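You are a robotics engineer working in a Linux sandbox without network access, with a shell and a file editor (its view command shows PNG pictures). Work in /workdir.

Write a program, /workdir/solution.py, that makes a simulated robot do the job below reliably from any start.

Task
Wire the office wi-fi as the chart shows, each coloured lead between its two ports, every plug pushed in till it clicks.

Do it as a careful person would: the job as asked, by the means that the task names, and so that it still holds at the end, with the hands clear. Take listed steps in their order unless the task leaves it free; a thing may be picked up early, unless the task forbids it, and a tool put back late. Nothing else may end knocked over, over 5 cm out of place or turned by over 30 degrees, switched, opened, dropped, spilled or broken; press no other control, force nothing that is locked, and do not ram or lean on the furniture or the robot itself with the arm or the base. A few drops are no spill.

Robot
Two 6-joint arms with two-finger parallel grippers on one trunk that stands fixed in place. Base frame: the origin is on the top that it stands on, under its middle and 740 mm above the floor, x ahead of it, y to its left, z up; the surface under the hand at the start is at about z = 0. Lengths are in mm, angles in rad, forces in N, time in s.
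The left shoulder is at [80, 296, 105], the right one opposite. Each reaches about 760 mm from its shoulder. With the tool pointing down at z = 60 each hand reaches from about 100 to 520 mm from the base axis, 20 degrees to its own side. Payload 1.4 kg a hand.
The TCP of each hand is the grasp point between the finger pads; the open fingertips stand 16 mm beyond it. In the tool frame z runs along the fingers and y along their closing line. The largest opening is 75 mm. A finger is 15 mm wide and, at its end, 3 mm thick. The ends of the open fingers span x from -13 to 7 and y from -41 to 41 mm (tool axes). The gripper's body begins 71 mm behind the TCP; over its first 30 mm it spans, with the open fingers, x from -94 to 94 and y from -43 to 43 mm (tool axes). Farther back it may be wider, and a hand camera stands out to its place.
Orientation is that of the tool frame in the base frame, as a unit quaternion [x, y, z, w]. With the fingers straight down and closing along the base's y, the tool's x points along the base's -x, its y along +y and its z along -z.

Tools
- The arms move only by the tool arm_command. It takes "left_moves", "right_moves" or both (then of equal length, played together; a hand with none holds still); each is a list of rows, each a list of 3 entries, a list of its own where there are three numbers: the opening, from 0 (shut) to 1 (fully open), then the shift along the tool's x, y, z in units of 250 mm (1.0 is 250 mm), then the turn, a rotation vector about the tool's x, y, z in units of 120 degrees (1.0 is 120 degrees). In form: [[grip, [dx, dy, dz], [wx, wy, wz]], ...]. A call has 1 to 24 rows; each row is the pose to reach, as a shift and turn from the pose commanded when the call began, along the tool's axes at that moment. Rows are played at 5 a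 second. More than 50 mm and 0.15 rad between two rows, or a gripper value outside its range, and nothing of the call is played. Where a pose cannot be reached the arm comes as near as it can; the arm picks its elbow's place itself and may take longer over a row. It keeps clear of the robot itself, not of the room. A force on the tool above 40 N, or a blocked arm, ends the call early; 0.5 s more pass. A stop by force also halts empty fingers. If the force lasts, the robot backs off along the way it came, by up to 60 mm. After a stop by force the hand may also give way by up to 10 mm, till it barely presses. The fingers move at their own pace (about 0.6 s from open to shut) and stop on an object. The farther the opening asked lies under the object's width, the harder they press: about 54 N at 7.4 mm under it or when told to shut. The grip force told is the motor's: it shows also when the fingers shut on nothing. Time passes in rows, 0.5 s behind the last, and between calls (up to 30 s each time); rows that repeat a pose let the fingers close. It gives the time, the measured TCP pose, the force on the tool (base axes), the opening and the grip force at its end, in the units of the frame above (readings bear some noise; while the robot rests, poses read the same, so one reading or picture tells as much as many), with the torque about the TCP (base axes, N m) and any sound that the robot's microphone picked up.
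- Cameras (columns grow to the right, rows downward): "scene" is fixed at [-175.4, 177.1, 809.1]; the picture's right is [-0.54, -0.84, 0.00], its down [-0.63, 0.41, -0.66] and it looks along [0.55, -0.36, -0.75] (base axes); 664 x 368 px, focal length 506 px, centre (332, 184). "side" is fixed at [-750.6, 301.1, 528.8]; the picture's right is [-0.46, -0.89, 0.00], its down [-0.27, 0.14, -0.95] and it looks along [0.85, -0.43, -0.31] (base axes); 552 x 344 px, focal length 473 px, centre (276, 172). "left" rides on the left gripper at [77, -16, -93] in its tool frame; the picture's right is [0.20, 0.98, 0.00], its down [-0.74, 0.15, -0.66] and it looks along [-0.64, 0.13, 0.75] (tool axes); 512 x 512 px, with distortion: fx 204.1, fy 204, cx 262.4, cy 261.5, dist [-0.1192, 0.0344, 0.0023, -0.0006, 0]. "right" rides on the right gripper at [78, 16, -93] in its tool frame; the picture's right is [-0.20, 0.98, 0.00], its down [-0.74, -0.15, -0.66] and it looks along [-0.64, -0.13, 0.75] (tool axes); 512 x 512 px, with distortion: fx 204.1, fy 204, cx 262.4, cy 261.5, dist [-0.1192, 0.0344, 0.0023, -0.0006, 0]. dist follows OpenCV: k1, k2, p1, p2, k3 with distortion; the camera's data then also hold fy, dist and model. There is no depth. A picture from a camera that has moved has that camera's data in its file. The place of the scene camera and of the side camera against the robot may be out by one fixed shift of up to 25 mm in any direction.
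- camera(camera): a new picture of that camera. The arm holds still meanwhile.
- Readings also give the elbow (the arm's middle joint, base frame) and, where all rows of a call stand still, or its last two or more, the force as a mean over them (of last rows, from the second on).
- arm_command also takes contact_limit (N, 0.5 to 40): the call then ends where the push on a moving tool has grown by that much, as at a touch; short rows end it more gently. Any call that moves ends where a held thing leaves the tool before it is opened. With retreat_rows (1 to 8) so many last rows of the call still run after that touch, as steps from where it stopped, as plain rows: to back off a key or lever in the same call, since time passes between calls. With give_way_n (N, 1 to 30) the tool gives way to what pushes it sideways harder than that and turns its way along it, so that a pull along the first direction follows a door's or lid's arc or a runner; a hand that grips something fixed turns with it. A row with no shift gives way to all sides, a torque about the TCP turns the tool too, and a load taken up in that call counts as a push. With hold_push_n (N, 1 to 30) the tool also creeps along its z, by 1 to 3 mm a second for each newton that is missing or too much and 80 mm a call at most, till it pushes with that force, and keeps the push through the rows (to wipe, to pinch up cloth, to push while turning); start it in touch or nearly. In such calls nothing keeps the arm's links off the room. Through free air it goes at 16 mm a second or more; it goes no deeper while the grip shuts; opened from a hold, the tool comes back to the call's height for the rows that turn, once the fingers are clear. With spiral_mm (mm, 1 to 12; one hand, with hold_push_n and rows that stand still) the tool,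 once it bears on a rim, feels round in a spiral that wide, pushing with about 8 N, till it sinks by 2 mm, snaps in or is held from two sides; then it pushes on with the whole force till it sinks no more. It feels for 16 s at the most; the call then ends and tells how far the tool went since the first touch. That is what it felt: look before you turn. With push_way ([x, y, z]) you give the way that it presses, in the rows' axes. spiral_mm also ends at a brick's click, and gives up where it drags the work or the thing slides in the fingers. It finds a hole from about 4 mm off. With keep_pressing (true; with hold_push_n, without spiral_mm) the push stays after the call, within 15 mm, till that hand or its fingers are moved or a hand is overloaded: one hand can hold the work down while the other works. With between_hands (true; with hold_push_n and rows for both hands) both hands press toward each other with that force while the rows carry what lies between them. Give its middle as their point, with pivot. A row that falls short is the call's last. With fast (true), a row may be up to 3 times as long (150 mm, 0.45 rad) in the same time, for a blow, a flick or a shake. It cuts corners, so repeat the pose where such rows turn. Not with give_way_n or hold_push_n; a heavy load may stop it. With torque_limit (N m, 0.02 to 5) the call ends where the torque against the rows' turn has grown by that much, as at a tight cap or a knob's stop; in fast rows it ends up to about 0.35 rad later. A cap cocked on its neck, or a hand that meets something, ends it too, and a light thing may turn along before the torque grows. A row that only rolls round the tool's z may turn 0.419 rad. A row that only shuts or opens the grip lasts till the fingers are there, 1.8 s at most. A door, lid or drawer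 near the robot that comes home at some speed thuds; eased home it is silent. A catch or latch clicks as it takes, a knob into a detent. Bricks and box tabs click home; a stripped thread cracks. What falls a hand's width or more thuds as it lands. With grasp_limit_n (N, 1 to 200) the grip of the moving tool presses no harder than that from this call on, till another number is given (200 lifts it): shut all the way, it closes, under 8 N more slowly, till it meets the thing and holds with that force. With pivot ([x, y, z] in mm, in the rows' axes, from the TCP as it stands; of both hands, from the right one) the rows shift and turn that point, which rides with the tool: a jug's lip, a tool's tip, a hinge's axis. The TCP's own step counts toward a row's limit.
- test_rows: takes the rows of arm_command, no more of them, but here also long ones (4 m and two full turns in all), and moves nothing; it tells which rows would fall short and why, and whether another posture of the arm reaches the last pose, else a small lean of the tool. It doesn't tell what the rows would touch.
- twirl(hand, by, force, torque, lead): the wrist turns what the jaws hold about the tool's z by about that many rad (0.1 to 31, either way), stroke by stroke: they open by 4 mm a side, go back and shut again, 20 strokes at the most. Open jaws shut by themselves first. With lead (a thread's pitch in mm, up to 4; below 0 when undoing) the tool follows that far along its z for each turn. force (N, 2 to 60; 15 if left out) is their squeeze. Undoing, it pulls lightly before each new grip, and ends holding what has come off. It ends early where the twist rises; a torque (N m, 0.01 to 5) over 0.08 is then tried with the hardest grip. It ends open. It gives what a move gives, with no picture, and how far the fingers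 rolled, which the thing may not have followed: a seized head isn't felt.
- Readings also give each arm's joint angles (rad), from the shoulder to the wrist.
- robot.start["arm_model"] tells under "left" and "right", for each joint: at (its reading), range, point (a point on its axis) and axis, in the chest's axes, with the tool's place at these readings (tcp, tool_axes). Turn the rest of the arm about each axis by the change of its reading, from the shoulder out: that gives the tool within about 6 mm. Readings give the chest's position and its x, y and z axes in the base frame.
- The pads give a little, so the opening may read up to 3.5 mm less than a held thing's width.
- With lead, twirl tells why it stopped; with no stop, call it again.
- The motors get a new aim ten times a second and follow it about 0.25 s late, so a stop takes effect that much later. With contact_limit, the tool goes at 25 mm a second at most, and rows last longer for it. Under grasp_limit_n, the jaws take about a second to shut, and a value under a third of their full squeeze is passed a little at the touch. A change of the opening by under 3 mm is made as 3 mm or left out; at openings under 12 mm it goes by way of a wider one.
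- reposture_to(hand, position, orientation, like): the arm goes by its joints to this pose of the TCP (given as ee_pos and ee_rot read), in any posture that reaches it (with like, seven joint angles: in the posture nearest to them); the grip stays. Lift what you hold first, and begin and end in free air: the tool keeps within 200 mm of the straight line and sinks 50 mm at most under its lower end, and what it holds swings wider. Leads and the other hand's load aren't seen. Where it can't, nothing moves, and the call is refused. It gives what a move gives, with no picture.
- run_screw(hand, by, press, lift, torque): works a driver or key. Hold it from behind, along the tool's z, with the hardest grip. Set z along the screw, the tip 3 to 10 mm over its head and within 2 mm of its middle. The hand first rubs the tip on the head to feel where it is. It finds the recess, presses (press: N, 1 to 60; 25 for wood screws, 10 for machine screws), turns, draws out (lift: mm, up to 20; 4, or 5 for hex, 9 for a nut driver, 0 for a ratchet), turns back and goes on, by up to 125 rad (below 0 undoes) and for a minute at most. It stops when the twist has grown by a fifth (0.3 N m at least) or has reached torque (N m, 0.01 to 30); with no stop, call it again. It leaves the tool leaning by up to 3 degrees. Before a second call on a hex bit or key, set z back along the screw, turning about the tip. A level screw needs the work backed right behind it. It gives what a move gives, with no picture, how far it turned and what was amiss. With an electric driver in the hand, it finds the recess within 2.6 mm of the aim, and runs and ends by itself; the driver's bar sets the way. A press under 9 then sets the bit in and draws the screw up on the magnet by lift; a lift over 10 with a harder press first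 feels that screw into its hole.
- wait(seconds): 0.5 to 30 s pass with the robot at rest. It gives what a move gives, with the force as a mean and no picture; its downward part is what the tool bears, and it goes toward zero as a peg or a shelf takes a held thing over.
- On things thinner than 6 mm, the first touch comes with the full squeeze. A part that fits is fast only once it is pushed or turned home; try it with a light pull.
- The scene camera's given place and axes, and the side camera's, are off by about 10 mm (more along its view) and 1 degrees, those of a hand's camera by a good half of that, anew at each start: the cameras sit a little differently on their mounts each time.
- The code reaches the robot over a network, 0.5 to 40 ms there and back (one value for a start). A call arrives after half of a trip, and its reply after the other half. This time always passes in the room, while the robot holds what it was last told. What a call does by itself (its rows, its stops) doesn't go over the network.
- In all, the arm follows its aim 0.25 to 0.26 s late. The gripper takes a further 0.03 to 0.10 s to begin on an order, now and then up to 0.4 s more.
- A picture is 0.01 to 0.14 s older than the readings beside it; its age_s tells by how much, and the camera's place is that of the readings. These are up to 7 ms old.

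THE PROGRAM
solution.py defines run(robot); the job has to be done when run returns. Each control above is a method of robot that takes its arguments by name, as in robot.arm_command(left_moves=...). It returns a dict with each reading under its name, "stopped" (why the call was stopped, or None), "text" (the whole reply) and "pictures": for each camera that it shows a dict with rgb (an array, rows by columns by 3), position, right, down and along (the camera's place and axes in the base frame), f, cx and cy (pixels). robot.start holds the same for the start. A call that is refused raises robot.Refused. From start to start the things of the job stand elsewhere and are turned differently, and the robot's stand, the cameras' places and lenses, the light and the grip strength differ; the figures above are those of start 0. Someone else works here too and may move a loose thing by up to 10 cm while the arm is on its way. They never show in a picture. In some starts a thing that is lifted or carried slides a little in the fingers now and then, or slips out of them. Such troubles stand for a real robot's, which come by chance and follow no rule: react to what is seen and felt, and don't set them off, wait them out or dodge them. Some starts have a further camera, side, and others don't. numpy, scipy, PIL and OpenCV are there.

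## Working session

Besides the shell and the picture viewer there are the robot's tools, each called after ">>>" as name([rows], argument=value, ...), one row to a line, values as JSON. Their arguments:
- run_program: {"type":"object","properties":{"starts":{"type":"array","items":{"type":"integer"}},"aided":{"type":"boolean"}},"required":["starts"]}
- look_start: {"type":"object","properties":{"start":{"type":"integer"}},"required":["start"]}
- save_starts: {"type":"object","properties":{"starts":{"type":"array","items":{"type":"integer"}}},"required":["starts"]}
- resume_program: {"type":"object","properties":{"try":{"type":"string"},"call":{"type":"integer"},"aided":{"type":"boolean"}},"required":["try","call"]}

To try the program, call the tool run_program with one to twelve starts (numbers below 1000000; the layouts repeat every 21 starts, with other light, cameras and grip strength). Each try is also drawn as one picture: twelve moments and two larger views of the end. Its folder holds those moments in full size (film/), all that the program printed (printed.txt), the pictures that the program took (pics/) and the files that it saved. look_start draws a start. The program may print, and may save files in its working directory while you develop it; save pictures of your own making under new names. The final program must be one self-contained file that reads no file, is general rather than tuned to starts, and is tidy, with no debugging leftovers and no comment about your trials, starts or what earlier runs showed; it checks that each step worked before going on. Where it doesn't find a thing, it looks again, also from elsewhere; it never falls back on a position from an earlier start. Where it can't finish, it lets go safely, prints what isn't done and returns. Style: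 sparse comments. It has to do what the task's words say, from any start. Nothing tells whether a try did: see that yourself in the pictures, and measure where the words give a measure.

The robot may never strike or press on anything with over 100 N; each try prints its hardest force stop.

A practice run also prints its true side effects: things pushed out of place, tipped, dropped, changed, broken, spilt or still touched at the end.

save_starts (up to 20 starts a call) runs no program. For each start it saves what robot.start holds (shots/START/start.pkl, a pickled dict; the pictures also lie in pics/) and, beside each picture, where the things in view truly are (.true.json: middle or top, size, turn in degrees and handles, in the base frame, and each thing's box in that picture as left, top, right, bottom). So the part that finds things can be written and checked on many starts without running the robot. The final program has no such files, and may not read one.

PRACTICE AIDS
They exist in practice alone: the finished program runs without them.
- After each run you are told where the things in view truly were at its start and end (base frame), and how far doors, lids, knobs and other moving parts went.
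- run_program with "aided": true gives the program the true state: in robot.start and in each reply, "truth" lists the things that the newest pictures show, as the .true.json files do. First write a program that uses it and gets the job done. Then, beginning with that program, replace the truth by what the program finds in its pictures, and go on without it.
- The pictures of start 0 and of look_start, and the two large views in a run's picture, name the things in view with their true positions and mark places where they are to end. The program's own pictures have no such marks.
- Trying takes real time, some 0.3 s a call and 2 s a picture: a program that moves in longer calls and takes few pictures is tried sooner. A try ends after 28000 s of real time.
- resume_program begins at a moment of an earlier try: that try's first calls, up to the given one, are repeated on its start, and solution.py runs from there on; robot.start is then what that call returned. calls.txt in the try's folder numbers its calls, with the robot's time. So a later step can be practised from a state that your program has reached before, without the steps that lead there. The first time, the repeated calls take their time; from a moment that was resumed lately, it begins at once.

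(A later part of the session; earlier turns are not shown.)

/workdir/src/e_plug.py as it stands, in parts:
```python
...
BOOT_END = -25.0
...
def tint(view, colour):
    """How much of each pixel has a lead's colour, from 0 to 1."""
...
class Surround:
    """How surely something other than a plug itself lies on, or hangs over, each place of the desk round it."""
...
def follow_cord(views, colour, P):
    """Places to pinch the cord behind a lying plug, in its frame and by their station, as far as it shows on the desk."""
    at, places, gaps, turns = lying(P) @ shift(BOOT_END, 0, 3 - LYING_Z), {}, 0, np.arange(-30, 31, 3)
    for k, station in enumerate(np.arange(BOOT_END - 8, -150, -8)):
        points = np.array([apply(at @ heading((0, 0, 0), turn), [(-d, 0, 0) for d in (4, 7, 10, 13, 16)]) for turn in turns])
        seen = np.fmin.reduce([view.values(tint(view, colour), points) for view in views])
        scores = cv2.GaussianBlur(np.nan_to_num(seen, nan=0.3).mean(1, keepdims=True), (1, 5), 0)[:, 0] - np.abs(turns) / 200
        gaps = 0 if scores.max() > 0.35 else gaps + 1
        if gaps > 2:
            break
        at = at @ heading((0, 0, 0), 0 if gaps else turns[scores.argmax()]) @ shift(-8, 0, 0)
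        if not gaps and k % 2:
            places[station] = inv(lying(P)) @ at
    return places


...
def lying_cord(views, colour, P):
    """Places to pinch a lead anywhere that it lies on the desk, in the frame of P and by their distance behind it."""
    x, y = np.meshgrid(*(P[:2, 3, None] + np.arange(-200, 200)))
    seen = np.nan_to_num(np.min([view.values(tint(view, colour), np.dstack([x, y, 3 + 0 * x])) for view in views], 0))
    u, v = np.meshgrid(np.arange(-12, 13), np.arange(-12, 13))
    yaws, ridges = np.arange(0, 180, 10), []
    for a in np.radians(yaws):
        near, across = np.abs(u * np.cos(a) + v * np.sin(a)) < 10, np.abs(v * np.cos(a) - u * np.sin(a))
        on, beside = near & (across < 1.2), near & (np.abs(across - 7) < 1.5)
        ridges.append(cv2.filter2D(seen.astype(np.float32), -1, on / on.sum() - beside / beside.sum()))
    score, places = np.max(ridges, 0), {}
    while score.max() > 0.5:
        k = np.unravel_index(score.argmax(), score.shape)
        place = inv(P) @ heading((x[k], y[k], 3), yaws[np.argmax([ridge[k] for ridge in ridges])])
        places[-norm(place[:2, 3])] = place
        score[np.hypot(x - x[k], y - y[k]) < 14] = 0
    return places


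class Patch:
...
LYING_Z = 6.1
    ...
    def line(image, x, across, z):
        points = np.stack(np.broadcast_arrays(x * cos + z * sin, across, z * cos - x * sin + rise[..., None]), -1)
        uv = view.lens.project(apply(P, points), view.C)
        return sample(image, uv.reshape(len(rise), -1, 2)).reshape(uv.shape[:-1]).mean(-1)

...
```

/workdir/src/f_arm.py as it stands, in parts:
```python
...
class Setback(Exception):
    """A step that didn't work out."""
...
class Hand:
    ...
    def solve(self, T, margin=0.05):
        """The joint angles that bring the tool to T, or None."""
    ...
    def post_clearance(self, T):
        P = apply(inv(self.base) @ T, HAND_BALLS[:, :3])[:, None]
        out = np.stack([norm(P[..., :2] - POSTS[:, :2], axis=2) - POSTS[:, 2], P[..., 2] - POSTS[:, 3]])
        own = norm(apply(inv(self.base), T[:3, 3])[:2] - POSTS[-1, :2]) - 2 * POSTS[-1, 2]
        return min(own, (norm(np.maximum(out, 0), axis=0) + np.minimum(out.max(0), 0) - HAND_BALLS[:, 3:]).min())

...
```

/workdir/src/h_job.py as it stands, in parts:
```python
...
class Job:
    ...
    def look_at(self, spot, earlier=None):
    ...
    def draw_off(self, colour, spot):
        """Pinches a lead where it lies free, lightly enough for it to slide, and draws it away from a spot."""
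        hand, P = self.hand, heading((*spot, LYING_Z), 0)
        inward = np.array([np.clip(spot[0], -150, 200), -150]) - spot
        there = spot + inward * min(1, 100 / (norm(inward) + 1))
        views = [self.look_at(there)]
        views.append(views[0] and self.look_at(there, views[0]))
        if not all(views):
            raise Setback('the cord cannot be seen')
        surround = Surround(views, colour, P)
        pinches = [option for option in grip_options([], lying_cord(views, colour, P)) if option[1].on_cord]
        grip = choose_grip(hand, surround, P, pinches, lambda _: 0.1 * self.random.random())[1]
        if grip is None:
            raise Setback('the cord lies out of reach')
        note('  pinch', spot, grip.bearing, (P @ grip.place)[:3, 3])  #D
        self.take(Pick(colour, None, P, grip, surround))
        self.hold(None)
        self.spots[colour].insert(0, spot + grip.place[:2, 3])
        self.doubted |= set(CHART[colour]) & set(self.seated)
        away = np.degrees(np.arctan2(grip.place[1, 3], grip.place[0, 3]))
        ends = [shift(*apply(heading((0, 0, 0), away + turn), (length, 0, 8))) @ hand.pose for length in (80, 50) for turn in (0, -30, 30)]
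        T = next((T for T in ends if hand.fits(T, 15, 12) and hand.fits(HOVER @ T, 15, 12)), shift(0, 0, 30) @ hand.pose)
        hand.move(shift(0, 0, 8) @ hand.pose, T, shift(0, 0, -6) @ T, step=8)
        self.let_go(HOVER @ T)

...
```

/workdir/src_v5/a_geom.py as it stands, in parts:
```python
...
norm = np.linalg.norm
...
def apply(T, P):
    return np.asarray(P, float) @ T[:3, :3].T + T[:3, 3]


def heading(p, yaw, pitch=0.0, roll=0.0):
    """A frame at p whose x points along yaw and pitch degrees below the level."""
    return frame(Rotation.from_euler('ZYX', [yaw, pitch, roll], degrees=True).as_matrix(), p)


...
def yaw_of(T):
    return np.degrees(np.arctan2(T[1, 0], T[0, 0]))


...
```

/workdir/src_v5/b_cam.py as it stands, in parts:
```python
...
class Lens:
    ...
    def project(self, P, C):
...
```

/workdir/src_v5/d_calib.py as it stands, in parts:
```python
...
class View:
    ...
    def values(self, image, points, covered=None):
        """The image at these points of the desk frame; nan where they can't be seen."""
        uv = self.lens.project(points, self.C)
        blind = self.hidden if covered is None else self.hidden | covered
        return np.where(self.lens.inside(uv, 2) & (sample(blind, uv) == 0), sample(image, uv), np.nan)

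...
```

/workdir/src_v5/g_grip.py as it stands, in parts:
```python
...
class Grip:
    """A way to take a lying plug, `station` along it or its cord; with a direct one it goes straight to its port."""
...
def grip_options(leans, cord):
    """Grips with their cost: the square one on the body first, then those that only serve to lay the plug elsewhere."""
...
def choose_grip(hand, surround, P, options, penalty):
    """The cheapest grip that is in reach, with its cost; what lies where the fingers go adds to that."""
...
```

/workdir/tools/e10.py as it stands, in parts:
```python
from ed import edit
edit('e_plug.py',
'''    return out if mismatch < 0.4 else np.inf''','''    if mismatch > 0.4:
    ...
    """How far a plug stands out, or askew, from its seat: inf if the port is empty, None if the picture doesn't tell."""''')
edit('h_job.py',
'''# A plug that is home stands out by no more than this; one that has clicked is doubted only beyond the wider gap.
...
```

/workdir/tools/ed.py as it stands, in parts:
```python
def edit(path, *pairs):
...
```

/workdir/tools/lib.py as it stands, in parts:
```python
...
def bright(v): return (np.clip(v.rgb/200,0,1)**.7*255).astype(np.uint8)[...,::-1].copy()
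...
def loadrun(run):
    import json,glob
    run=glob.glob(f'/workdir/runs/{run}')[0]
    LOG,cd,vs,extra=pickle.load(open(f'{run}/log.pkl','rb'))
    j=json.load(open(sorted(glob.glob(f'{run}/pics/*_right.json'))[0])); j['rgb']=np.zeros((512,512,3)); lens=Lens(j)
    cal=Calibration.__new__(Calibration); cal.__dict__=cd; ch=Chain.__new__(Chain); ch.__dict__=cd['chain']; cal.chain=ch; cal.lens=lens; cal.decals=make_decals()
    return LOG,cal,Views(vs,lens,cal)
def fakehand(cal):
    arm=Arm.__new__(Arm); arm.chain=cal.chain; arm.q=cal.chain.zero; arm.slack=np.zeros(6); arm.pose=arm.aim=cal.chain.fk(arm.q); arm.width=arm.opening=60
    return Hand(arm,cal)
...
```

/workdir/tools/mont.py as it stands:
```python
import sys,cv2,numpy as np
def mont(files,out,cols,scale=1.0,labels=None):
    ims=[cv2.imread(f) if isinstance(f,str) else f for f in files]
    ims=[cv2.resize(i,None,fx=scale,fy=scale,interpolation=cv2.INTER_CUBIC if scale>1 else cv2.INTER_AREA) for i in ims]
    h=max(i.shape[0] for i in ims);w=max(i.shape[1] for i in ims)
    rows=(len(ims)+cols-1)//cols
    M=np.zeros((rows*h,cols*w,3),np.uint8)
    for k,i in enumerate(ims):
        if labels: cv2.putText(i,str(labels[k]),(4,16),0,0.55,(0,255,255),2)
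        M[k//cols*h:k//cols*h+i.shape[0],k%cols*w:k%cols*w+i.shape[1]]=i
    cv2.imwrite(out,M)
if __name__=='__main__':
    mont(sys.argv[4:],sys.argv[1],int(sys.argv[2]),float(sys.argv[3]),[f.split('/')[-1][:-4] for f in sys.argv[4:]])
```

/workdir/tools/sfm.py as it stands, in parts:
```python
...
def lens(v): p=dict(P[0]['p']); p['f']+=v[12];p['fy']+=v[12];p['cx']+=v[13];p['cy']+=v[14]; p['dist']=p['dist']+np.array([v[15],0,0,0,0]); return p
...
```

>>> run_program(starts=[100,101,102,103,104,105,106,107,108,109,110,111])

```text
start 100: the program ran to its end; ended at 319 s after 213 calls; force stops 0; side effects: none; picture: runs/026_start100/film.png
truly, at the start (base frame, mm): red lead middle [123.0, -21.0, 3.0]; red plug middle [146.0, -156.0, 6.0], turned -162.0 degrees; red plug middle [182.0, -145.0, 6.0], turned -162.0 degrees; yellow lead middle [230.0, -94.0, 3.0]; yellow plug middle [293.0, -195.0, 6.0], turned -139.0 degrees; yellow plug middle [322.0, -170.0, 6.0], turned -139.0 degrees; blue lead middle [486.0, -377.0, 3.0]; blue plug middle [394.0, -301.0, 6.0], turned 41.0 degrees; blue plug middle [423.0, -276.0, 6.0], turned 41.0 degrees; green lead middle [292.0, -383.0, 3.0]; green plug middle [243.0, -254.0, 6.0], turned 13.0 degrees; green plug middle [280.0, -245.0, 6.0], turned 13.0 degrees; wiring chart middle [578.0, -31.0, 163.0], turned -42.0 degrees
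truly, at the end (base frame, mm): red lead middle [137.0, -83.0, 28.0]; red plug middle [300.0, -88.0, 38.0], turned -45.0 degrees; red plug middle [132.0, 81.0, 38.0], turned -43.0 degrees; yellow lead middle [200.0, -139.0, 20.0]; yellow plug middle [339.0, -124.0, 38.0], turned -46.0 degrees; yellow plug middle [217.0, -2.0, 38.0], turned -45.0 degrees; blue lead middle [362.0, -300.0, 20.0]; blue plug middle [378.0, -162.0, 38.0], turned -45.0 degrees; blue plug middle [500.0, -284.0, 38.0], turned -45.0 degrees; green lead middle [419.0, -374.0, 19.0]; green plug middle [416.0, -200.0, 38.0], turned -45.0 degrees; green plug middle [592.0, -376.0, 38.0], turned -45.0 degrees; wiring chart middle [578.0, -31.0, 163.0], turned -42.0 degrees
All four leads are plugged in.

start 101: the program ran to its end; ended at 476 s after 345 calls; force stops 0; side effects: none; picture: runs/026_start101/film.png
truly, at the start (base frame, mm): red lead middle [24.0, -141.0, 3.0]; red plug middle [151.0, -195.0, 6.0], turned -105.0 degrees; red plug middle [160.0, -158.0, 6.0], turned -105.0 degrees; yellow lead middle [182.0, -111.0, 3.0]; yellow plug middle [291.0, -161.0, 6.0], turned -106.0 degrees; yellow plug middle [301.0, -125.0, 6.0], turned -106.0 degrees; blue lead middle [509.0, -327.0, 3.0]; blue plug middle [404.0, -279.0, 6.0], turned 65.0 degrees; blue plug middle [420.0, -245.0, 6.0], turned 65.0 degrees; green lead middle [344.0, -307.0, 3.0]; green plug middle [209.0, -289.0, 6.0], turned 80.0 degrees; green plug middle [215.0, -252.0, 6.0], turned 80.0 degrees; wiring chart middle [541.0, 17.0, 163.0], turned -45.0 degrees
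truly, at the end (base frame, mm): red lead middle [129.0, -88.0, 18.0]; red plug middle [299.0, -87.0, 37.0], turned -47.0 degrees; red plug middle [131.0, 82.0, 38.0], turned -44.0 degrees; yellow lead middle [200.0, -138.0, 20.0]; yellow plug middle [340.0, -124.0, 38.0], turned -45.0 degrees; yellow plug middle [217.0, -2.0, 38.0], turned -45.0 degrees; blue lead middle [402.0, -231.0, 22.0]; blue plug middle [378.0, -162.0, 38.0], turned -45.0 degrees; blue plug middle [500.0, -284.0, 38.0], turned -45.0 degrees; green lead middle [417.0, -371.0, 19.0]; green plug middle [416.0, -200.0, 38.0], turned -45.0 degrees; green plug middle [592.0, -376.0, 38.0], turned -45.0 degrees; wiring chart middle [541.0, 17.0, 163.0], turned -45.0 degrees
All four leads are plugged in.

start 102: the program ran to its end; ended at 346 s after 236 calls; force stops 0; side effects: none; picture: runs/026_start102/film.png
truly, at the start (base frame, mm): red lead middle [120.0, -150.0, 3.0]; red plug middle [209.0, -255.0, 6.0], turned -132.0 degrees; red plug middle [234.0, -227.0, 6.0], turned -132.0 degrees; yellow lead middle [159.0, -2.0, 3.0]; yellow plug middle [204.0, -112.0, 6.0], turned -151.0 degrees; yellow plug middle [237.0, -93.0, 6.0], turned -151.0 degrees; blue lead middle [439.0, -324.0, 4.0]; blue plug middle [353.0, -244.0, 6.0], turned 37.0 degrees; blue plug middle [381.0, -217.0, 6.0], turned 37.0 degrees; green lead middle [497.0, -433.0, 3.0]; green plug middle [372.0, -367.0, 6.0], turned 55.0 degrees; green plug middle [398.0, -340.0, 7.0], turned 57.0 degrees; wiring chart middle [560.0, 5.0, 163.0], turned -45.0 degrees
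truly, at the end (base frame, mm): red lead middle [130.0, -88.0, 19.0]; red plug middle [300.0, -88.0, 38.0], turned -45.0 degrees; red plug middle [131.0, 82.0, 38.0], turned -44.0 degrees; yellow lead middle [203.0, -141.0, 20.0]; yellow plug middle [340.0, -124.0, 38.0], turned -45.0 degrees; yellow plug middle [217.0, -2.0, 38.0], turned -45.0 degrees; blue lead middle [396.0, -316.0, 28.0]; blue plug middle [378.0, -162.0, 38.0], turned -45.0 degrees; blue plug middle [500.0, -285.0, 38.0], turned -45.0 degrees; green lead middle [420.0, -362.0, 24.0]; green plug middle [416.0, -200.0, 38.0], turned -45.0 degrees; green plug middle [592.0, -376.0, 38.0], turned -46.0 degrees; wiring chart middle [560.0, 5.0, 163.0], turned -45.0 degrees
All four leads are plugged in.

start 103: the program ran to its end; ended at 362 s after 224 calls; force stops 0; side effects: none; picture: runs/026_start103/film.png
truly, at the start (base frame, mm): red lead middle [207.0, -77.0, 3.0]; red plug middle [230.0, -212.0, 6.0], turned -163.0 degrees; red plug middle [266.0, -201.0, 6.0], turned -163.0 degrees; yellow lead middle [227.0, 33.0, 5.0]; yellow plug middle [274.0, -69.0, 6.0], turned -159.0 degrees; yellow plug middle [309.0, -55.0, 6.0], turned -159.0 degrees; blue lead middle [497.0, -359.0, 3.0]; blue plug middle [454.0, -248.0, 6.0], turned 12.0 degrees; blue plug middle [492.0, -240.0, 6.0], turned 12.0 degrees; green lead middle [386.0, -405.0, 3.0]; green plug middle [307.0, -291.0, 6.0], turned 27.0 degrees; green plug middle [341.0, -274.0, 6.0], turned 27.0 degrees; wiring chart middle [503.0, 115.0, 163.0], turned -46.0 degrees
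truly, at the end (base frame, mm): red lead middle [175.0, -51.0, 19.0]; red plug middle [335.0, -52.0, 37.0], turned -45.0 degrees; red plug middle [167.0, 117.0, 38.0], turned -44.0 degrees; yellow lead middle [245.0, -89.0, 21.0]; yellow plug middle [253.0, 33.0, 38.0], turned -44.0 degrees; yellow plug middle [374.0, -88.0, 38.0], turned -47.0 degrees; blue lead middle [398.0, -265.0, 20.0]; blue plug middle [413.0, -127.0, 38.0], turned -45.0 degrees; blue plug middle [536.0, -249.0, 38.0], turned -45.0 degrees; green lead middle [454.0, -338.0, 19.0]; green plug middle [452.0, -165.0, 38.0], turned -45.0 degrees; green plug middle [627.0, -341.0, 38.0], turned -45.0 degrees; wiring chart middle [503.0, 115.0, 163.0], turned -46.0 degrees
All four leads are plugged in.

start 104: the program ran to its end; ended at 391 s after 249 calls; force stops 0; side effects: none; picture: runs/026_start104/film.png
truly, at the start (base frame, mm): red lead middle [135.0, -181.0, 3.0]; red plug middle [225.0, -285.0, 6.0], turned -131.0 degrees; red plug middle [250.0, -257.0, 6.0], turned -131.0 degrees; yellow lead middle [147.0, 26.0, 3.0]; yellow plug middle [205.0, -75.0, 6.0], turned -147.0 degrees; yellow plug middle [237.0, -54.0, 6.0], turned -147.0 degrees; blue lead middle [459.0, -299.0, 3.0]; blue plug middle [355.0, -241.0, 6.0], turned 52.0 degrees; blue plug middle [379.0, -211.0, 6.0], turned 52.0 degrees; green lead middle [403.0, -451.0, 3.0]; green plug middle [324.0, -336.0, 6.0], turned 26.0 degrees; green plug middle [358.0, -319.0, 6.0], turned 26.0 degrees; wiring chart middle [533.0, 28.0, 163.0], turned -43.0 degrees
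truly, at the end (base frame, mm): red lead middle [129.0, -87.0, 20.0]; red plug middle [300.0, -88.0, 38.0], turned -45.0 degrees; red plug middle [131.0, 82.0, 39.0], turned -47.0 degrees; yellow lead middle [209.0, -130.0, 21.0]; yellow plug middle [217.0, -3.0, 38.0], turned -44.0 degrees; yellow plug middle [340.0, -124.0, 38.0], turned -45.0 degrees; blue lead middle [355.0, -290.0, 22.0]; blue plug middle [378.0, -162.0, 38.0], turned -45.0 degrees; blue plug middle [499.0, -284.0, 38.0], turned -48.0 degrees; green lead middle [419.0, -374.0, 19.0]; green plug middle [416.0, -200.0, 38.0], turned -45.0 degrees; green plug middle [592.0, -376.0, 38.0], turned -45.0 degrees; wiring chart middle [533.0, 28.0, 163.0], turned -43.0 degrees
All four leads are plugged in.

start 105: the program ran to its end; ended at 456 s after 320 calls; force stops 0; side effects: none; picture: runs/026_start105/film.png
truly, at the start (base frame, mm): red lead middle [160.0, -60.0, 4.0]; red plug middle [162.0, -197.0, 6.0], turned -173.0 degrees; red plug middle [200.0, -191.0, 6.0], turned -170.0 degrees; yellow lead middle [118.0, -87.0, 5.0]; yellow plug middle [241.0, -104.0, 7.0], turned -91.0 degrees; yellow plug middle [228.0, -77.0, 6.0], turned -104.0 degrees; blue lead middle [488.0, -296.0, 3.0]; blue plug middle [394.0, -252.0, 6.0], turned 80.0 degrees; blue plug middle [400.0, -214.0, 6.0], turned 80.0 degrees; green lead middle [337.0, -316.0, 3.0]; green plug middle [279.0, -189.0, 6.0], turned 17.0 degrees; green plug middle [315.0, -178.0, 6.0], turned 17.0 degrees; wiring chart middle [519.0, 33.0, 163.0], turned -42.0 degrees
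truly, at the end (base frame, mm): red lead middle [154.0, -38.0, 23.0]; red plug middle [299.0, -87.0, 38.0], turned -48.0 degrees; red plug middle [132.0, 81.0, 38.0], turned -41.0 degrees; yellow lead middle [195.0, -77.0, 34.0]; yellow plug middle [338.0, -124.0, 38.0], turned -48.0 degrees; yellow plug middle [218.0, -2.0, 38.0], turned -45.0 degrees; blue lead middle [400.0, -226.0, 23.0]; blue plug middle [500.0, -284.0, 38.0], turned -45.0 degrees; blue plug middle [378.0, -162.0, 38.0], turned -45.0 degrees; green lead middle [419.0, -374.0, 19.0]; green plug middle [416.0, -201.0, 38.0], turned -45.0 degrees; green plug middle [592.0, -377.0, 38.0], turned -45.0 degrees; wiring chart middle [519.0, 33.0, 163.0], turned -42.0 degrees
All four leads are plugged in.

start 106: the program ran to its end; ended at 346 s after 230 calls; force stops 0; side effects: none; picture: runs/026_start106/film.png
truly, at the start (base frame, mm): red lead middle [149.0, -175.0, 3.0]; red plug middle [254.0, -262.0, 6.0], turned -122.0 degrees; red plug middle [274.0, -230.0, 6.0], turned -122.0 degrees; yellow lead middle [142.0, -18.0, 3.0]; yellow plug middle [225.0, -104.0, 6.0], turned -127.0 degrees; yellow plug middle [248.0, -74.0, 6.0], turned -127.0 degrees; blue lead middle [484.0, -303.0, 3.0]; blue plug middle [386.0, -242.0, 6.0], turned 57.0 degrees; blue plug middle [407.0, -210.0, 6.0], turned 57.0 degrees; green lead middle [397.0, -445.0, 3.0]; green plug middle [312.0, -334.0, 6.0], turned 29.0 degrees; green plug middle [346.0, -316.0, 6.0], turned 29.0 degrees; wiring chart middle [532.0, 14.0, 163.0], turned -44.0 degrees
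truly, at the end (base frame, mm): red lead middle [136.0, -94.0, 19.0]; red plug middle [300.0, -88.0, 39.0], turned -45.0 degrees; red plug middle [131.0, 82.0, 38.0], turned -46.0 degrees; yellow lead middle [195.0, -128.0, 22.0]; yellow plug middle [339.0, -124.0, 38.0], turned -46.0 degrees; yellow plug middle [218.0, -2.0, 38.0], turned -45.0 degrees; blue lead middle [373.0, -291.0, 21.0]; blue plug middle [500.0, -285.0, 38.0], turned -45.0 degrees; blue plug middle [378.0, -162.0, 38.0], turned -45.0 degrees; green lead middle [419.0, -374.0, 19.0]; green plug middle [416.0, -200.0, 38.0], turned -45.0 degrees; green plug middle [592.0, -376.0, 38.0], turned -45.0 degrees; wiring chart middle [532.0, 14.0, 163.0], turned -44.0 degrees
All four leads are plugged in.

start 107: the program ran to its end; ended at 416 s after 296 calls; force stops 0; side effects: none; picture: runs/026_start107/film.png
truly, at the start (base frame, mm): red lead middle [118.0, -159.0, 3.0]; red plug middle [188.0, -277.0, 6.0], turned -142.0 degrees; red plug middle [218.0, -254.0, 6.0], turned -142.0 degrees; yellow lead middle [182.0, -120.0, 3.0]; yellow plug middle [271.0, -199.0, 6.0], turned -122.0 degrees; yellow plug middle [291.0, -166.0, 6.0], turned -122.0 degrees; blue lead middle [465.0, -284.0, 3.0]; blue plug middle [376.0, -210.0, 6.0], turned 49.0 degrees; blue plug middle [401.0, -182.0, 6.0], turned 49.0 degrees; green lead middle [479.0, -460.0, 3.0]; green plug middle [367.0, -379.0, 6.0], turned 46.0 degrees; green plug middle [393.0, -352.0, 6.0], turned 46.0 degrees; wiring chart middle [505.0, 54.0, 163.0], turned -43.0 degrees
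truly, at the end (base frame, mm): red lead middle [130.0, -88.0, 20.0]; red plug middle [300.0, -88.0, 39.0], turned -45.0 degrees; yellow lead middle [201.0, -140.0, 20.0]; yellow plug middle [339.0, -125.0, 38.0], turned -45.0 degrees; yellow plug middle [217.0, -2.0, 38.0], turned -45.0 degrees; blue lead middle [373.0, -291.0, 21.0]; blue plug middle [500.0, -284.0, 38.0], turned -45.0 degrees; blue plug middle [378.0, -162.0, 38.0], turned -45.0 degrees; green lead middle [419.0, -374.0, 20.0]; green plug middle [416.0, -201.0, 38.0], turned -45.0 degrees; green plug middle [592.0, -377.0, 38.0], turned -45.0 degrees; wiring chart middle [505.0, 54.0, 163.0], turned -43.0 degrees
Setback: the cord lies out of reach.
All four leads are plugged in.

start 108: the program ran to its end; ended at 544 s after 358 calls; force stops 0; side effects: none; picture: runs/026_start108/film.png
truly, at the start (base frame, mm): red lead middle [191.0, -141.0, 4.0]; red plug middle [219.0, -277.0, 6.0], turned -164.0 degrees; red plug middle [245.0, -263.0, 6.0], turned -163.0 degrees; yellow lead middle [208.0, -54.0, 5.0]; yellow plug middle [281.0, -140.0, 6.0], turned -128.0 degrees; yellow plug middle [302.0, -131.0, 6.0], turned -138.0 degrees; blue lead middle [471.0, -288.0, 3.0]; blue plug middle [380.0, -217.0, 6.0], turned 51.0 degrees; blue plug middle [404.0, -187.0, 6.0], turned 51.0 degrees; green lead middle [445.0, -407.0, 3.0]; green plug middle [323.0, -342.0, 6.0], turned 54.0 degrees; green plug middle [345.0, -311.0, 6.0], turned 54.0 degrees; wiring chart middle [541.0, 17.0, 163.0], turned -45.0 degrees
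truly, at the end (base frame, mm): red lead middle [142.0, -45.0, 29.0]; red plug middle [300.0, -87.0, 38.0], turned -45.0 degrees; red plug middle [132.0, 81.0, 38.0], turned -43.0 degrees; yellow lead middle [194.0, -86.0, 29.0]; yellow plug middle [339.0, -124.0, 38.0], turned -46.0 degrees; yellow plug middle [217.0, -2.0, 38.0], turned -44.0 degrees; blue lead middle [373.0, -291.0, 21.0]; blue plug middle [500.0, -284.0, 38.0], turned -45.0 degrees; blue plug middle [378.0, -162.0, 38.0], turned -45.0 degrees; green lead middle [419.0, -374.0, 19.0]; green plug middle [416.0, -200.0, 38.0], turned -45.0 degrees; green plug middle [592.0, -376.0, 38.0], turned -45.0 degrees; wiring chart middle [541.0, 17.0, 163.0], turned -45.0 degrees
Setback: the plug did not go home.
All four leads are plugged in.

start 109: the program ran to its end; ended at 403 s after 265 calls; force stops 0; side effects: none; picture: runs/026_start109/film.png
truly, at the start (base frame, mm): red lead middle [173.0, -73.0, 4.0]; red plug middle [186.0, -211.0, 7.0], turned -168.0 degrees; red plug middle [215.0, -201.0, 7.0], turned -172.0 degrees; yellow lead middle [153.0, -132.0, 5.0]; yellow plug middle [269.0, -168.0, 6.0], turned -99.0 degrees; yellow plug middle [269.0, -130.0, 7.0], turned -101.0 degrees; blue lead middle [469.0, -287.0, 4.0]; blue plug middle [369.0, -224.0, 6.0], turned 54.0 degrees; blue plug middle [392.0, -194.0, 6.0], turned 54.0 degrees; green lead middle [441.0, -352.0, 3.0]; green plug middle [322.0, -281.0, 6.0], turned 51.0 degrees; green plug middle [346.0, -251.0, 6.0], turned 51.0 degrees; wiring chart middle [498.0, 46.0, 163.0], turned -47.0 degrees
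truly, at the end (base frame, mm): red lead middle [155.0, -74.0, 25.0]; red plug middle [299.0, -88.0, 39.0], turned -45.0 degrees; red plug middle [132.0, 81.0, 39.0], turned -44.0 degrees; yellow lead middle [194.0, -132.0, 21.0]; yellow plug middle [339.0, -124.0, 38.0], turned -48.0 degrees; yellow plug middle [217.0, -2.0, 38.0], turned -45.0 degrees; blue lead middle [373.0, -291.0, 21.0]; blue plug middle [500.0, -285.0, 38.0], turned -45.0 degrees; blue plug middle [378.0, -162.0, 38.0], turned -45.0 degrees; green lead middle [419.0, -374.0, 20.0]; green plug middle [416.0, -200.0, 38.0], turned -45.0 degrees; green plug middle [592.0, -376.0, 38.0], turned -45.0 degrees; wiring chart middle [498.0, 46.0, 163.0], turned -47.0 degrees
Setback: the fingers met something on their way down.
All four leads are plugged in.

start 110: the program ran to its end; ended at 422 s after 253 calls; force stops 0; side effects: none; picture: runs/026_start110/film.png
truly, at the start (base frame, mm): red lead middle [138.0, -120.0, 3.0]; red plug middle [215.0, -234.0, 6.0], turned -138.0 degrees; red plug middle [243.0, -209.0, 6.0], turned -138.0 degrees; yellow lead middle [193.0, -20.0, 3.0]; yellow plug middle [267.0, -112.0, 6.0], turned -134.0 degrees; yellow plug middle [294.0, -85.0, 6.0], turned -134.0 degrees; blue lead middle [516.0, -377.0, 3.0]; blue plug middle [415.0, -314.0, 6.0], turned 49.0 degrees; blue plug middle [440.0, -285.0, 6.0], turned 49.0 degrees; green lead middle [332.0, -430.0, 3.0]; green plug middle [264.0, -309.0, 6.0], turned 21.0 degrees; green plug middle [299.0, -295.0, 6.0], turned 21.0 degrees; wiring chart middle [541.0, 17.0, 163.0], turned -45.0 degrees
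truly, at the end (base frame, mm): red lead middle [130.0, -88.0, 20.0]; red plug middle [300.0, -88.0, 39.0], turned -45.0 degrees; yellow lead middle [210.0, -130.0, 21.0]; yellow plug middle [218.0, -2.0, 38.0], turned -45.0 degrees; yellow plug middle [340.0, -124.0, 38.0], turned -45.0 degrees; blue lead middle [375.0, -290.0, 25.0]; blue plug middle [500.0, -284.0, 38.0], turned -45.0 degrees; blue plug middle [378.0, -162.0, 38.0], turned -45.0 degrees; green lead middle [416.0, -371.0, 18.0]; green plug middle [416.0, -200.0, 38.0], turned -45.0 degrees; green plug middle [592.0, -376.0, 38.0], turned -45.0 degrees; wiring chart middle [541.0, 17.0, 163.0], turned -45.0 degrees
All four leads are plugged in.

start 111: the program ran to its end; ended at 441 s after 275 calls; force stops 0; side effects: none; picture: runs/026_start111/film.png
truly, at the start (base frame, mm): red lead middle [189.0, -141.0, 3.0]; red plug middle [211.0, -277.0, 6.0], turned -162.0 degrees; red plug middle [247.0, -265.0, 6.0], turned -160.0 degrees; yellow lead middle [232.0, -120.0, 5.0]; yellow plug middle [297.0, -220.0, 6.0], turned -139.0 degrees; yellow plug middle [318.0, -201.0, 6.0], turned -142.0 degrees; blue lead middle [455.0, -346.0, 4.0]; blue plug middle [379.0, -254.0, 6.0], turned 32.0 degrees; blue plug middle [411.0, -235.0, 6.0], turned 29.0 degrees; green lead middle [496.0, -414.0, 3.0]; green plug middle [361.0, -378.0, 6.0], turned 66.0 degrees; green plug middle [377.0, -346.0, 7.0], turned 69.0 degrees; wiring chart middle [541.0, 17.0, 163.0], turned -45.0 degrees
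truly, at the end (base frame, mm): red lead middle [143.0, -83.0, 21.0]; red plug middle [300.0, -87.0, 39.0], turned -45.0 degrees; red plug middle [131.0, 82.0, 38.0], turned -44.0 degrees; yellow lead middle [200.0, -139.0, 20.0]; yellow plug middle [339.0, -124.0, 38.0], turned -48.0 degrees; yellow plug middle [218.0, -2.0, 38.0], turned -45.0 degrees; blue lead middle [364.0, -301.0, 20.0]; blue plug middle [378.0, -162.0, 38.0], turned -45.0 degrees; blue plug middle [500.0, -285.0, 38.0], turned -45.0 degrees; green lead middle [471.0, -304.0, 38.0]; green plug middle [416.0, -200.0, 38.0], turned -45.0 degrees; green plug middle [592.0, -376.0, 38.0], turned -46.0 degrees; wiring chart middle [541.0, 17.0, 163.0], turned -45.0 degrees
Setback: the plug did not go home.
All four leads are plugged in.
```

```bash
cd /workdir/tools; python3 sm.py '026*'; grep -n -B22 -A12 "cord lies out of reach" ../runs/026_start107/notes.txt | grep -v " test " | cut -c1-190 | head -50
```

```text
026_start100 319s | R0 t1 OK | Y11 OK | Y17 OK | R24 x OK | G33 OK | B39 OK | B45 OK | G51 OK
026_start101 476s | R0 OK | Y11 OK | Y17 OK | R23 lay | R27 OK | G33 lay | G37 lay | G41 lay | G45 OK | B51 lay | B55 OK | B61 lay | B68 OK | G74 lay | G78 t2 OK
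026_start102 346s | R0 OK | Y11 OK | Y17 OK | R23 OK | G29 lay | G33 OK | B39 OK | B45 OK | G52 lay | G57 OK
026_start103 362s | R0 OK | Y11 OK | Y17 OK | R23 lay | R28 OK | G34 OK | B40 t2 OK | B47 OK | G53 OFF OK
026_start104 391s | R0 OK | Y11 OK | Y17 OK | R23 lay | R27 OK | G33 OK | B39 p p p OK | B45 t1 OK | G51 w2 lay | G55 t2 OK
026_start105 456s | Y0 OK | Y11 OK | R17 lay | R21 OK | R27 lay | R32 OK | G38 OK | B44 lay | B48 OK | B55 lay | B60 lay | B64 lay | B68 OK | G74 OK
026_start106 346s | R0 OK | Y11 OK | Y17 OK | R23 OK | G29 lay | G33 OK | B39 lay | B43 OK | B49 OK | G56 OK
026_start107 416s | R0 OK | Y11 OK | Y17 OK | R23 x x x !cord lies out of reach! | R28 x x w3 x lay | R32 OK | G39 lay | G43 OK | B49 t1 OK | B55 OK | G62 lay | G67 OK
026_start108 544s | R0 t3 OK | Y12 OK | Y18 OK | R24 x x w2 lay | R32 x x w2 lay | R37 OK | G44 lay | G48 t1 p p p p p p !plug did not go home! lay | G53 OK | B59 OK | B65 t1 OK | G72 lay | G77 OK
026_start109 403s | Y0 OK | Y11 OK | R17 !fingers met something on the! | R21 w2 lay | R25 OK | R31 p p OK | G37 lay | G41 p OK | B48 p OK | B54 OK | G61 OK
026_start110 422s | R0 t1 t3 OK | Y12 t1 OK | Y18 t1 OK | R25 t1 OK | G32 OK | B38 lay | B42 t1 OK | B48 OK | G54 lay | G58 OK
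026_start111 441s | R0 t1 OK | Y11 OK | Y17 OK | R24 lay | R29 OK | G35 lay | G39 t3 OK | B46 OK | B52 OK | G58 !plug did not go home! lay | G64 OK
142-[76]     view 24 marks 3 tool [ -88.98 -160.81   74.38   79.6    -0.19    0.22] res [ 0.26  0.19 -0.05]
145-[76]   travel [ -33.22 -159.43   75.    109.59   10.      0.  ]
146-[77]         arm 9 t 132.1 w 59.8
147-[78]     view 25 marks 8 tool [ -34.56 -160.72   73.89  109.73    9.75    0.06] res [-0.22 -0.09 -0.18]
148-[78]   confirm 0.02 [ -68.29 -219.02    6.28] [9.31 2.42 2.09]
150-[78]   barred [-190.95 -240.21   18.32 -173.69  -15.      0.  ] the hand would meet the robot's body
152-[78]   barred [-186.97 -236.87   18.06 -173.69    0.     10.  ] the hand would meet the robot's body
154-[78]   barred [-191.26 -237.41   19.26 -173.69  -15.     10.  ] the hand would meet the robot's body
155-[78]   option [ -68.29 -219.02    6.28] 9 router 12 V IN inf cord 6 None
157-[78]   travel [ -96.03 -136.39   75.     82.72    0.      0.  ]
158-[79]         arm 4 t 135.6 w 59.8
159-[80]     view 26 marks 5 tool [ -95.41 -135.95   74.52   82.65    0.09    0.63] res [ 0.4   0.29 -0.15]
161-[80]   travel [  -9.   -115.38   75.     82.72   10.      0.  ]
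162-[81]         arm 3 t 137.0 w 59.8
163-[82]     view 27 marks 6 tool [ -10.82 -116.14   74.54   82.7     9.7    -0.1 ] res [-0.11  0.19 -0.01]
164:[82] SETBACK the cord lies out of reach
165-[83]         arm 2 t 138.4 w 59.8
166-[84]         arm 1 t 139.1 w 59.8
167-[85]         rep 0 t 139.9 w 59.8
168-[85] STEP red
170-[85]   travel [ -16.1  -191.24   75.    108.3     0.      0.  ]
171-[86]         arm 4 t 141.3 w 59.8
172-[87]     view 28 marks 4 tool [ -16.35 -189.27   75.18  107.64    0.36    0.34] res [0.32 0.23 0.05]
173-[87]   found red near [ -68.29 -219.02] [array([ -68.82, -218.58,    5.46,   10.99])]
176-[87]   travel [ -87.11 -160.76   75.     78.61    0.      0.  ]
```

```bash
cd /workdir/tools; sed -n '176,215p' ../runs/026_start107/notes.txt | grep -v " test \| arm " | cut -c1-170; grep -h "INSPECT power" ../runs/026_start107/notes.txt ../runs/026_start110/notes.txt; python3 - <<'E'
from lib import *
LOG,cal,V=loadrun('026_start107')
ims=[]
P=heading((-68.3,-219,LYING_Z),0)
pl=lying_cord([V[26],V[27]],'red',P)
h=fakehand(cal)
for i in (26,27):
    v=V[i]; im=bright(v)
    for k,p in pl.items():
        a,b=v.lens.project(apply(P@p,[(-5,0,0),(5,0,0)]),v.C); cv2.line(im,tuple(np.int32(a)),tuple(np.int32(b)),(255,255,0),1)
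    ims.append(im)
ims.append(bright(V[len(V)-5]))
cv2.imwrite('/workdir/view/a.png',np.hstack(ims))
for k in sorted(pl,reverse=True): print(round(k),(P@pl[k])[:2,3],round(yaw_of(P@pl[k])),round(h.post_clearance(P@Grip(k,0,0,0,22,0,place=pl[k]).pose)),[h.solve(P@Grip(k,l,t,0,22,0,place=pl[k]).pose) is not None for t in (0,180) for l in (-15,0,20)])
E
```

```text
[87]   travel [ -87.11 -160.76   75.     78.61    0.      0.  ]
[89]     view 29 marks 4 tool [ -88.14 -161.28   74.8    78.49    0.08    0.3 ] res [0.22 0.28 0.14]
[89]   confirm 0.02 [ -68.37 -218.97    6.1 ] [8.99 1.92 0.77]
[89]   barred [-186.72 -239.81   17.1  -171.01    0.      0.  ] the hand would meet the robot's body
[89]   barred [-190.99 -240.49   18.32 -171.01  -15.      0.  ] the hand would meet the robot's body
[89]   option [ -68.37 -218.97    6.1 ] 9 router 12 V IN 0.96 cord 7 (False, (np.float64(-137.0), 0, 180, 0), 22, 0)
[89]   travel [-202.53 -242.31   49.1  -171.01    0.      0.  ]
[91]     view 30 marks 1 tool [-203.54 -243.74   50.47 -171.3     0.16   -0.03] res [-0.12 -0.14 -0.16]
[94]   gripped [-136.74   -2.09   10.91  180.      0.31    0.  ] asked [-136.16   -2.09   11.    180.      0.      0.  ] width 2.6
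[95]     view 31 marks 0 tool [-203.55 -241.75   17.24 -171.08    0.23   -0.21] res [-0.4  -0.17  0.02]
[96]   barred [-219.34 -192.77   17.01 -153.07    0.31    0.  ] the hand would meet the robot's body
[96]   spot [ -83.37 -113.97] yaw 27 swing -51 rests 37 cost 0.36
[96]   travel [-203.96 -178.48   32.01 -152.73    0.31    0.  ]
[102]         rep 0 t 163.8 w 15.0
[102] STEP red
[102]   travel [-112.47 -102.89   75.     87.9     0.     -0.  ]
[104]     view 32 marks 6 tool [-112.67 -104.53   74.88   88.33   -0.17   -0.11] res [ 0.54  0.58 -0.05]
[104]   found red near [ -83.37 -113.97] [array([ -72.56, -184.74,    8.88,    0.32])]
[246]   INSPECT power unit 12 V OUT 0 True
[226]   INSPECT power unit 12 V OUT 0 True
```

View /workdir/view/a.png

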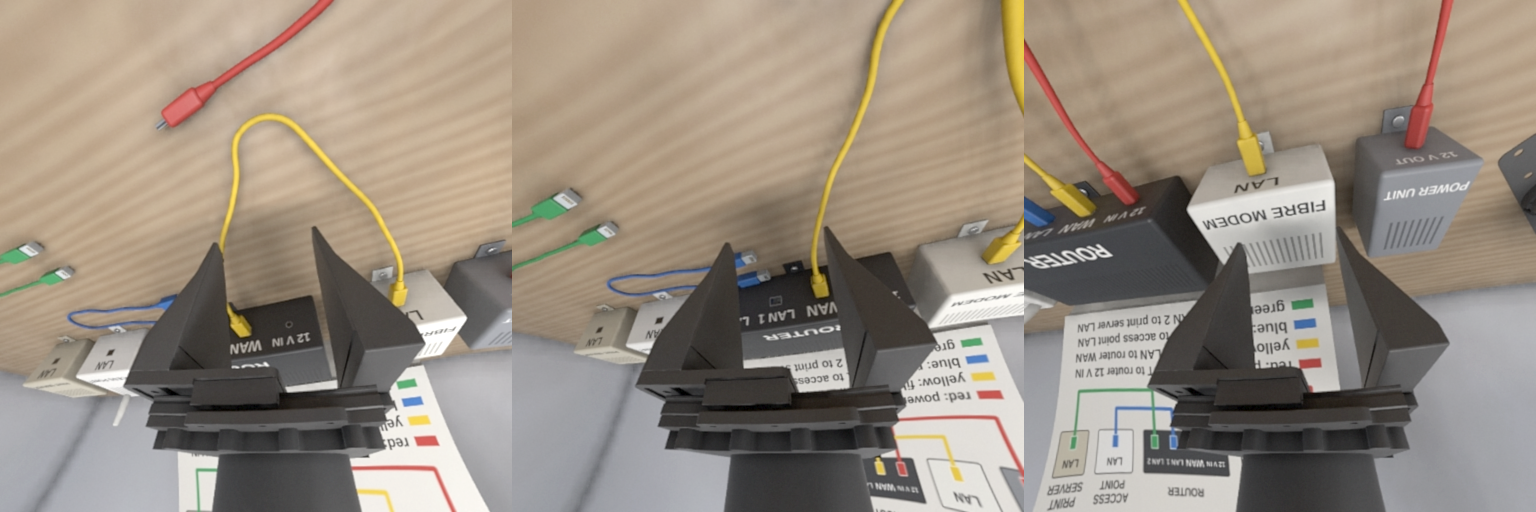

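```bash
cd /workdir/tools; python3 - <<'E'
from ed import edit
edit('e_plug.py',"np.arange(BOOT_END - 8, -150, -8)","np.arange(BOOT_END - 8, -190, -8)",
"""    seen = np.nan_to_num(np.min([view.values(tint(view, colour), np.dstack([x, y, 3 + 0 * x])) for view in views], 0))
""","""    maps = [view.values(cv2.dilate(tint(view, colour), np.ones((2, 2))), np.dstack([x, y, 3 + 0 * x])) for view in views]
    seen = np.nan_to_num(np.fmin.reduce(maps))
""")
edit('h_job.py',("        there = spot + inward","        grip = choose_grip(hand, surround, P, pinches"),
"""        there = spot + inward * min(1, 100 / (norm(inward) + 1)) + self.random.uniform(-40, 40, 2)
        self.look_at(there, self.look_at(there))
        if len(self.fresh) < 2:
            raise Setback('the cord cannot be seen')
        surround = Surround(self.fresh[-2:], colour, P)
        pinches = [option for option in grip_options([], lying_cord(self.fresh, colour, P)) if option[1].on_cord]
""")
E
python3 - <<'E'
from lib import *
ims=[]
for run,ids,P,c in (('026_start107',(24,25,26,27),heading((-68.3,-219,LYING_Z),0),'red'),('021_start75',(5,6,7,8),heading((-159,-11,LYING_Z),0),'yellow')):
    LOG,cal,V=loadrun(run); vs=[V[i] for i in ids]
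    pl=lying_cord(vs,c,P); print([ (round(k),tuple(np.int32((P@pl[k])[:2,3]).tolist())) for k in sorted(pl,reverse=True)])
E
grep -n -E "STEP|SETBACK|SEATED|gripped|slip|captured|pressed|tip |option" ../runs/026_start111/notes.txt | tail -42 | head -30 | cut -c1-150
```

```text
[(-5, (-73, -219)), (-9, (-59, -217)), (-19, (-87, -222)), (-33, (-101, -224)), (-48, (-115, -226)), (-62, (-129, -228)), (-78, (-145, -231)), (-93, (-160, -234)), (-110, (-176, -238)), (-124, (-190, -240))]
[(-4, (-162, -8)), (-146, (-144, -156)), (-160, (-140, -170)), (-163, (-175, -173)), (-174, (-141, -184)), (-175, (-169, -186)), (-182, (-152, -193))]
286:[152]   captured green print server LAN try 3
288:[153]       tip [-0.34 13.5   0.45] ang [ 0.33 -0.62  0.43] trim [ 0.35 -0.15  0.58]
289:[153]   pressed 24 (0, 0)
290:[153]   SEATED green print server LAN True
295:[157] STEP blue
305:[161]   option [ 99.23 -38.87   7.39] 175 access point LAN 0.28 cord 7 (True, (-2, 33, -16, 0), 29, 2)
306:[161]   option [ 92.85 -77.06   6.93] 173 access point LAN 0.2 cord 7 (True, (-2, 33, -16, 0), 35, 0)
315:[167]   gripped [-12.05  -0.    12.38  -0.    33.04  -0.  ] asked [-11.26   4.65  12.43 -16.    33.     0.  ] width 13.0
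320:[170]       tip [-0.57 -6.12 -0.39] ang [ 0.07 -0.33  0.04] trim [0. 0. 0.]
322:[171]   slip 0.5 0.0 edges 1.57
324:[172]       tip [-0.42  6.69  0.14] ang [ 0.26 -0.61  0.66] trim [ 0.9  -1.33 -0.21]
325:[172]   captured blue access point LAN try 0
327:[173]       tip [-0.79 12.44  0.78] ang [ 0.35 -1.2   0.52] trim [ 0.9  -1.33 -0.21]
328:[173]   pressed 24 (0, 0)
329:[173]   SEATED blue access point LAN True
334:[177] STEP blue
343:[181]   option [117.1  -75.64   6.93] 168 router LAN 1 0.2 cord 7 (True, (-2, 33, -16, 0), 35, 0)
350:[185]   gripped [-11.79  -0.    13.3   -0.    32.79  -0.  ] asked [-11.26   2.65  12.43 -16.    33.     0.  ] width 12.7
355:[188]       tip [-0.2  -6.91 -1.88] ang [ 0.15  0.12 -0.19] trim [0. 0. 0.]
357:[189]   slip -0.25 -1.0 edges 1.86
359:[190]       tip [-0.61  7.6  -0.31] ang [ 0.41 -0.75  0.24] trim [0.36 0.15 0.74]
360:[190]   captured blue router LAN 1 try 0
362:[191]       tip [-0.2  12.46 -0.26] ang [ 0.18 -0.43  0.06] trim [0.36 0.15 0.74]
363:[191]   pressed 24 (0, 0)
364:[191]   SEATED blue router LAN 1 True
369:[195] STEP green
381:[201]   option [ 227.7  -276.96    5.73] -97 router LAN 2 0.14 cord 7 (True, (-2, 29, 8, 0), 32, 0)
389:[206]   gripped [-10.27   0.    11.83  -0.    29.05  -0.  ] asked [-10.58  -1.21  12.7    8.    29.     0.  ] width 13.0
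395:[210]       tip [ 1.95 -7.23 -0.7 ] ang [-0.26 -0.06 -0.61] trim [0. 0. 0.]
397:[211]   slip 2.25 -13.0 edges 1.73
```

```bash
cd /workdir/tools; python3 - <<'E'
from ed import edit
edit('e_plug.py',
("    maps = [view.values(cv2.dilate","    u, v = np.meshgrid(np.arange(-12"),"""    maps = [np.nan_to_num(view.values(tint(view, colour), np.dstack([x, y, 3 + 0 * x]))) for view in reversed(views)]
    seen = np.max([np.minimum(a, b) for a, b in zip(maps[::2], maps[1::2])], 0)
""",
'"""Places to pinch a lead anywhere that it lies on the desk, in the frame of P and by their distance behind it."""',
'"""Places to pinch a lead where a pair of pictures shows it on the desk, in the frame of P and by their station."""')
E
python3 - <<'E'
from lib import *
for run,ids,P,c in (('026_start107',(24,25,26,27),heading((-68.3,-219,LYING_Z),0),'red'),('021_start75',(5,6,7,8),heading((-159,-11,LYING_Z),0),'yellow')):
    LOG,cal,V=loadrun(run); vs=[V[i] for i in ids]
    pl=lying_cord(vs,c,P); print([ (round(k),tuple(np.int32((P@pl[k])[:2,3]).tolist())) for k in sorted(pl,reverse=True)])
E
grep -n -E "STEP|SETBACK|SEATED|gripped|slip|captured|pressed|tip |option|view " ../runs/026_start111/notes.txt | sed -n '/slip 2.25 -13/,$p' | head -16 | cut -c1-150;  grep -n -E "slip|captured|pressed|tip |gripped" ../runs/026_start108/notes.txt | grep -B9 -A22 "captured green print server LAN try 1" | cut -c1-130 | grep -v pressed; python3 vw.py 026_start111 58,62,63
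```

```text
[(-2, (-66, -218)), (-14, (-82, -221)), (-28, (-96, -223)), (-47, (-114, -226)), (-67, (-134, -229)), (-83, (-150, -232)), (-109, (-175, -238))]
[(-5, (-164, -12)), (-13, (-154, 1)), (-47, (-206, -15)), (-51, (-207, -29)), (-88, (-190, -93)), (-96, (-181, -104)), (-145, (-144, -155))]
397:[211]   slip 2.25 -13.0 edges 1.73
399:[212]       tip [  0.71 -16.42  -2.17] ang [-0.19  0.08 -0.65] trim [-0.48  1.73 -0.08]
400:[212] SETBACK the plug did not go home
409:[218] STEP green
412:[220]     view 64 marks 0 tool [ 285.15 -256.2    74.76   84.81   -0.17   -0.1 ] res [-0.02  0.13 -0.07]
416:[222]     view 65 marks 1 tool [ 308.03 -193.08   72.68   31.84   31.62   -0.18] res [-0.05  0.14  0.05]
419:[224]     view 66 marks 1 tool [ 357.9  -229.18   76.16   46.51   20.1     0.05] res [-0.01  0.17 -0.1 ]
422:[224]   option [ 302.84 -215.69    4.74] 11 router LAN 2 0.01 cord 7 (True, (-2, 33, 0, 0), 28, 0)
425:[226]     view 67 marks 0 tool [ 292.09 -219.1    50.08   11.43   33.04   -0.14] res [-0.14  0.24 -0.13]
430:[229]   gripped [-10.97   0.    11.83  -0.    33.46  -0.  ] asked [-11.63   0.    12.43  -0.    33.     0.  ] width 12.7
431:[230]     view 68 marks 0 tool [ 292.76 -217.78   17.98   11.21   33.47    0.08] res [ 0.01  0.38 -0.13]
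435:[232]       tip [ 0.56 -6.88 -1.44] ang [-0.16 -0.09 -0.18] trim [0. 0. 0.]
436:[233]     view 69 marks 5 tool [ 80.47 -43.69  48.83  89.79  33.55  -0.14] res [ 0.14  0.14 -0.07]
437:[233]   slip -2.0 1.0 edges 1.33
439:[234]       tip [-0.07  8.43 -0.39] ang [ 0.27 -0.36 -0.03] trim [0.21 0.56 0.56]
440:[234]   captured green router LAN 2 try 0
320:[158]   gripped [  0.35   0.    11.17 180.     0.31   0.  ] asked [  0.7   0.   12.3 180.    0.    0. ] width 12.9
346:[173]   gripped [-12.17  -0.    12.59   0.    32.68   0.  ] asked [-11.53   1.34  12.43  -8.    33.     0.  ] width 12.9
351:[176]       tip [-0.14 -7.38 -2.6 ] ang [-0.04  0.19  0.16] trim [0. 0. 0.]
353:[177]       tip [ 0.75 -6.05 -0.56] ang [0.03 0.08 0.33] trim [1.46 0.11 2.44]
355:[178]   slip -0.25 1.0 edges 1.59
357:[179]       tip [-0.17  1.79  1.26] ang [-0.29  0.74  0.62] trim [ 1.41 -0.08  3.09]
359:[180]       tip [-1.45 -5.81 -1.64] ang [0.05 0.33 0.41] trim [ 1.41 -0.08  3.09]
361:[181]       tip [0.78 2.5  0.5 ] ang [-0.28  0.79  0.76] trim [ 2.66 -0.73  4.13]
362:[181]   captured green print server LAN try 1
364:[182]       tip [ 0.94  8.33 -0.82] ang [ 0.6  -0.19  0.77] trim [ 2.66 -0.73  4.13]
367:[183]       tip [-0.17 10.03 -0.56] ang [0.67 4.27 1.03] trim [ 2.66 -0.73  4.13]
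370:[184]       tip [-0.32  9.64 -0.51] ang [ 0.42 -2.61  0.39] trim [ 2.66 -0.73  4.13]
373:[185]       tip [-0.39  9.43 -0.48] ang [3.01 0.57 1.45] trim [ 2.66 -0.73  4.13]
376:[186]       tip [-0.6  12.02 -0.7 ] ang [-2.36  0.25  0.63] trim [ 2.66 -0.73  4.13]
379:[187]       tip [ 0.2  12.55 -1.31] ang [0.69 6.34 1.31] trim [ 2.66 -0.73  4.13]
382:[188]       tip [-0.15 12.45  1.06] ang [ 0.22 -6.65  0.43] trim [ 2.66 -0.73  4.13]
385:[189]       tip [2.83 7.79 0.98] ang [ 1.03 -1.83 -0.44] trim [ 2.66 -0.73  4.13]
387:[190]       tip [3.04 6.96 0.84] ang [ 0.85 -1.78 -0.3 ] trim [ 2.66 -0.73  4.13]
389:[191]       tip [ 3.48 -8.91 -1.04] ang [-0.45  0.56  0.56] trim [ 2.66 -0.73  4.13]
415:[205]   gripped [-12.34   0.    12.35   0.    32.6    0.  ] asked [-11.63   0.    12.43  -0.    33.     0.  ] width 12.9
420:[208]       tip [ 0.25 -6.61 -1.15] ang [0.01 0.05 0.2 ] trim [0. 0. 0.]
422:[209]   slip 0.0 -2.0 edges 1.58
424:[210]       tip [0.24 8.91 1.38] ang [ 0.25 -0.45  0.16] trim [ 0.63 -0.37  1.05]
425:[210]   captured green print server LAN try 0
```

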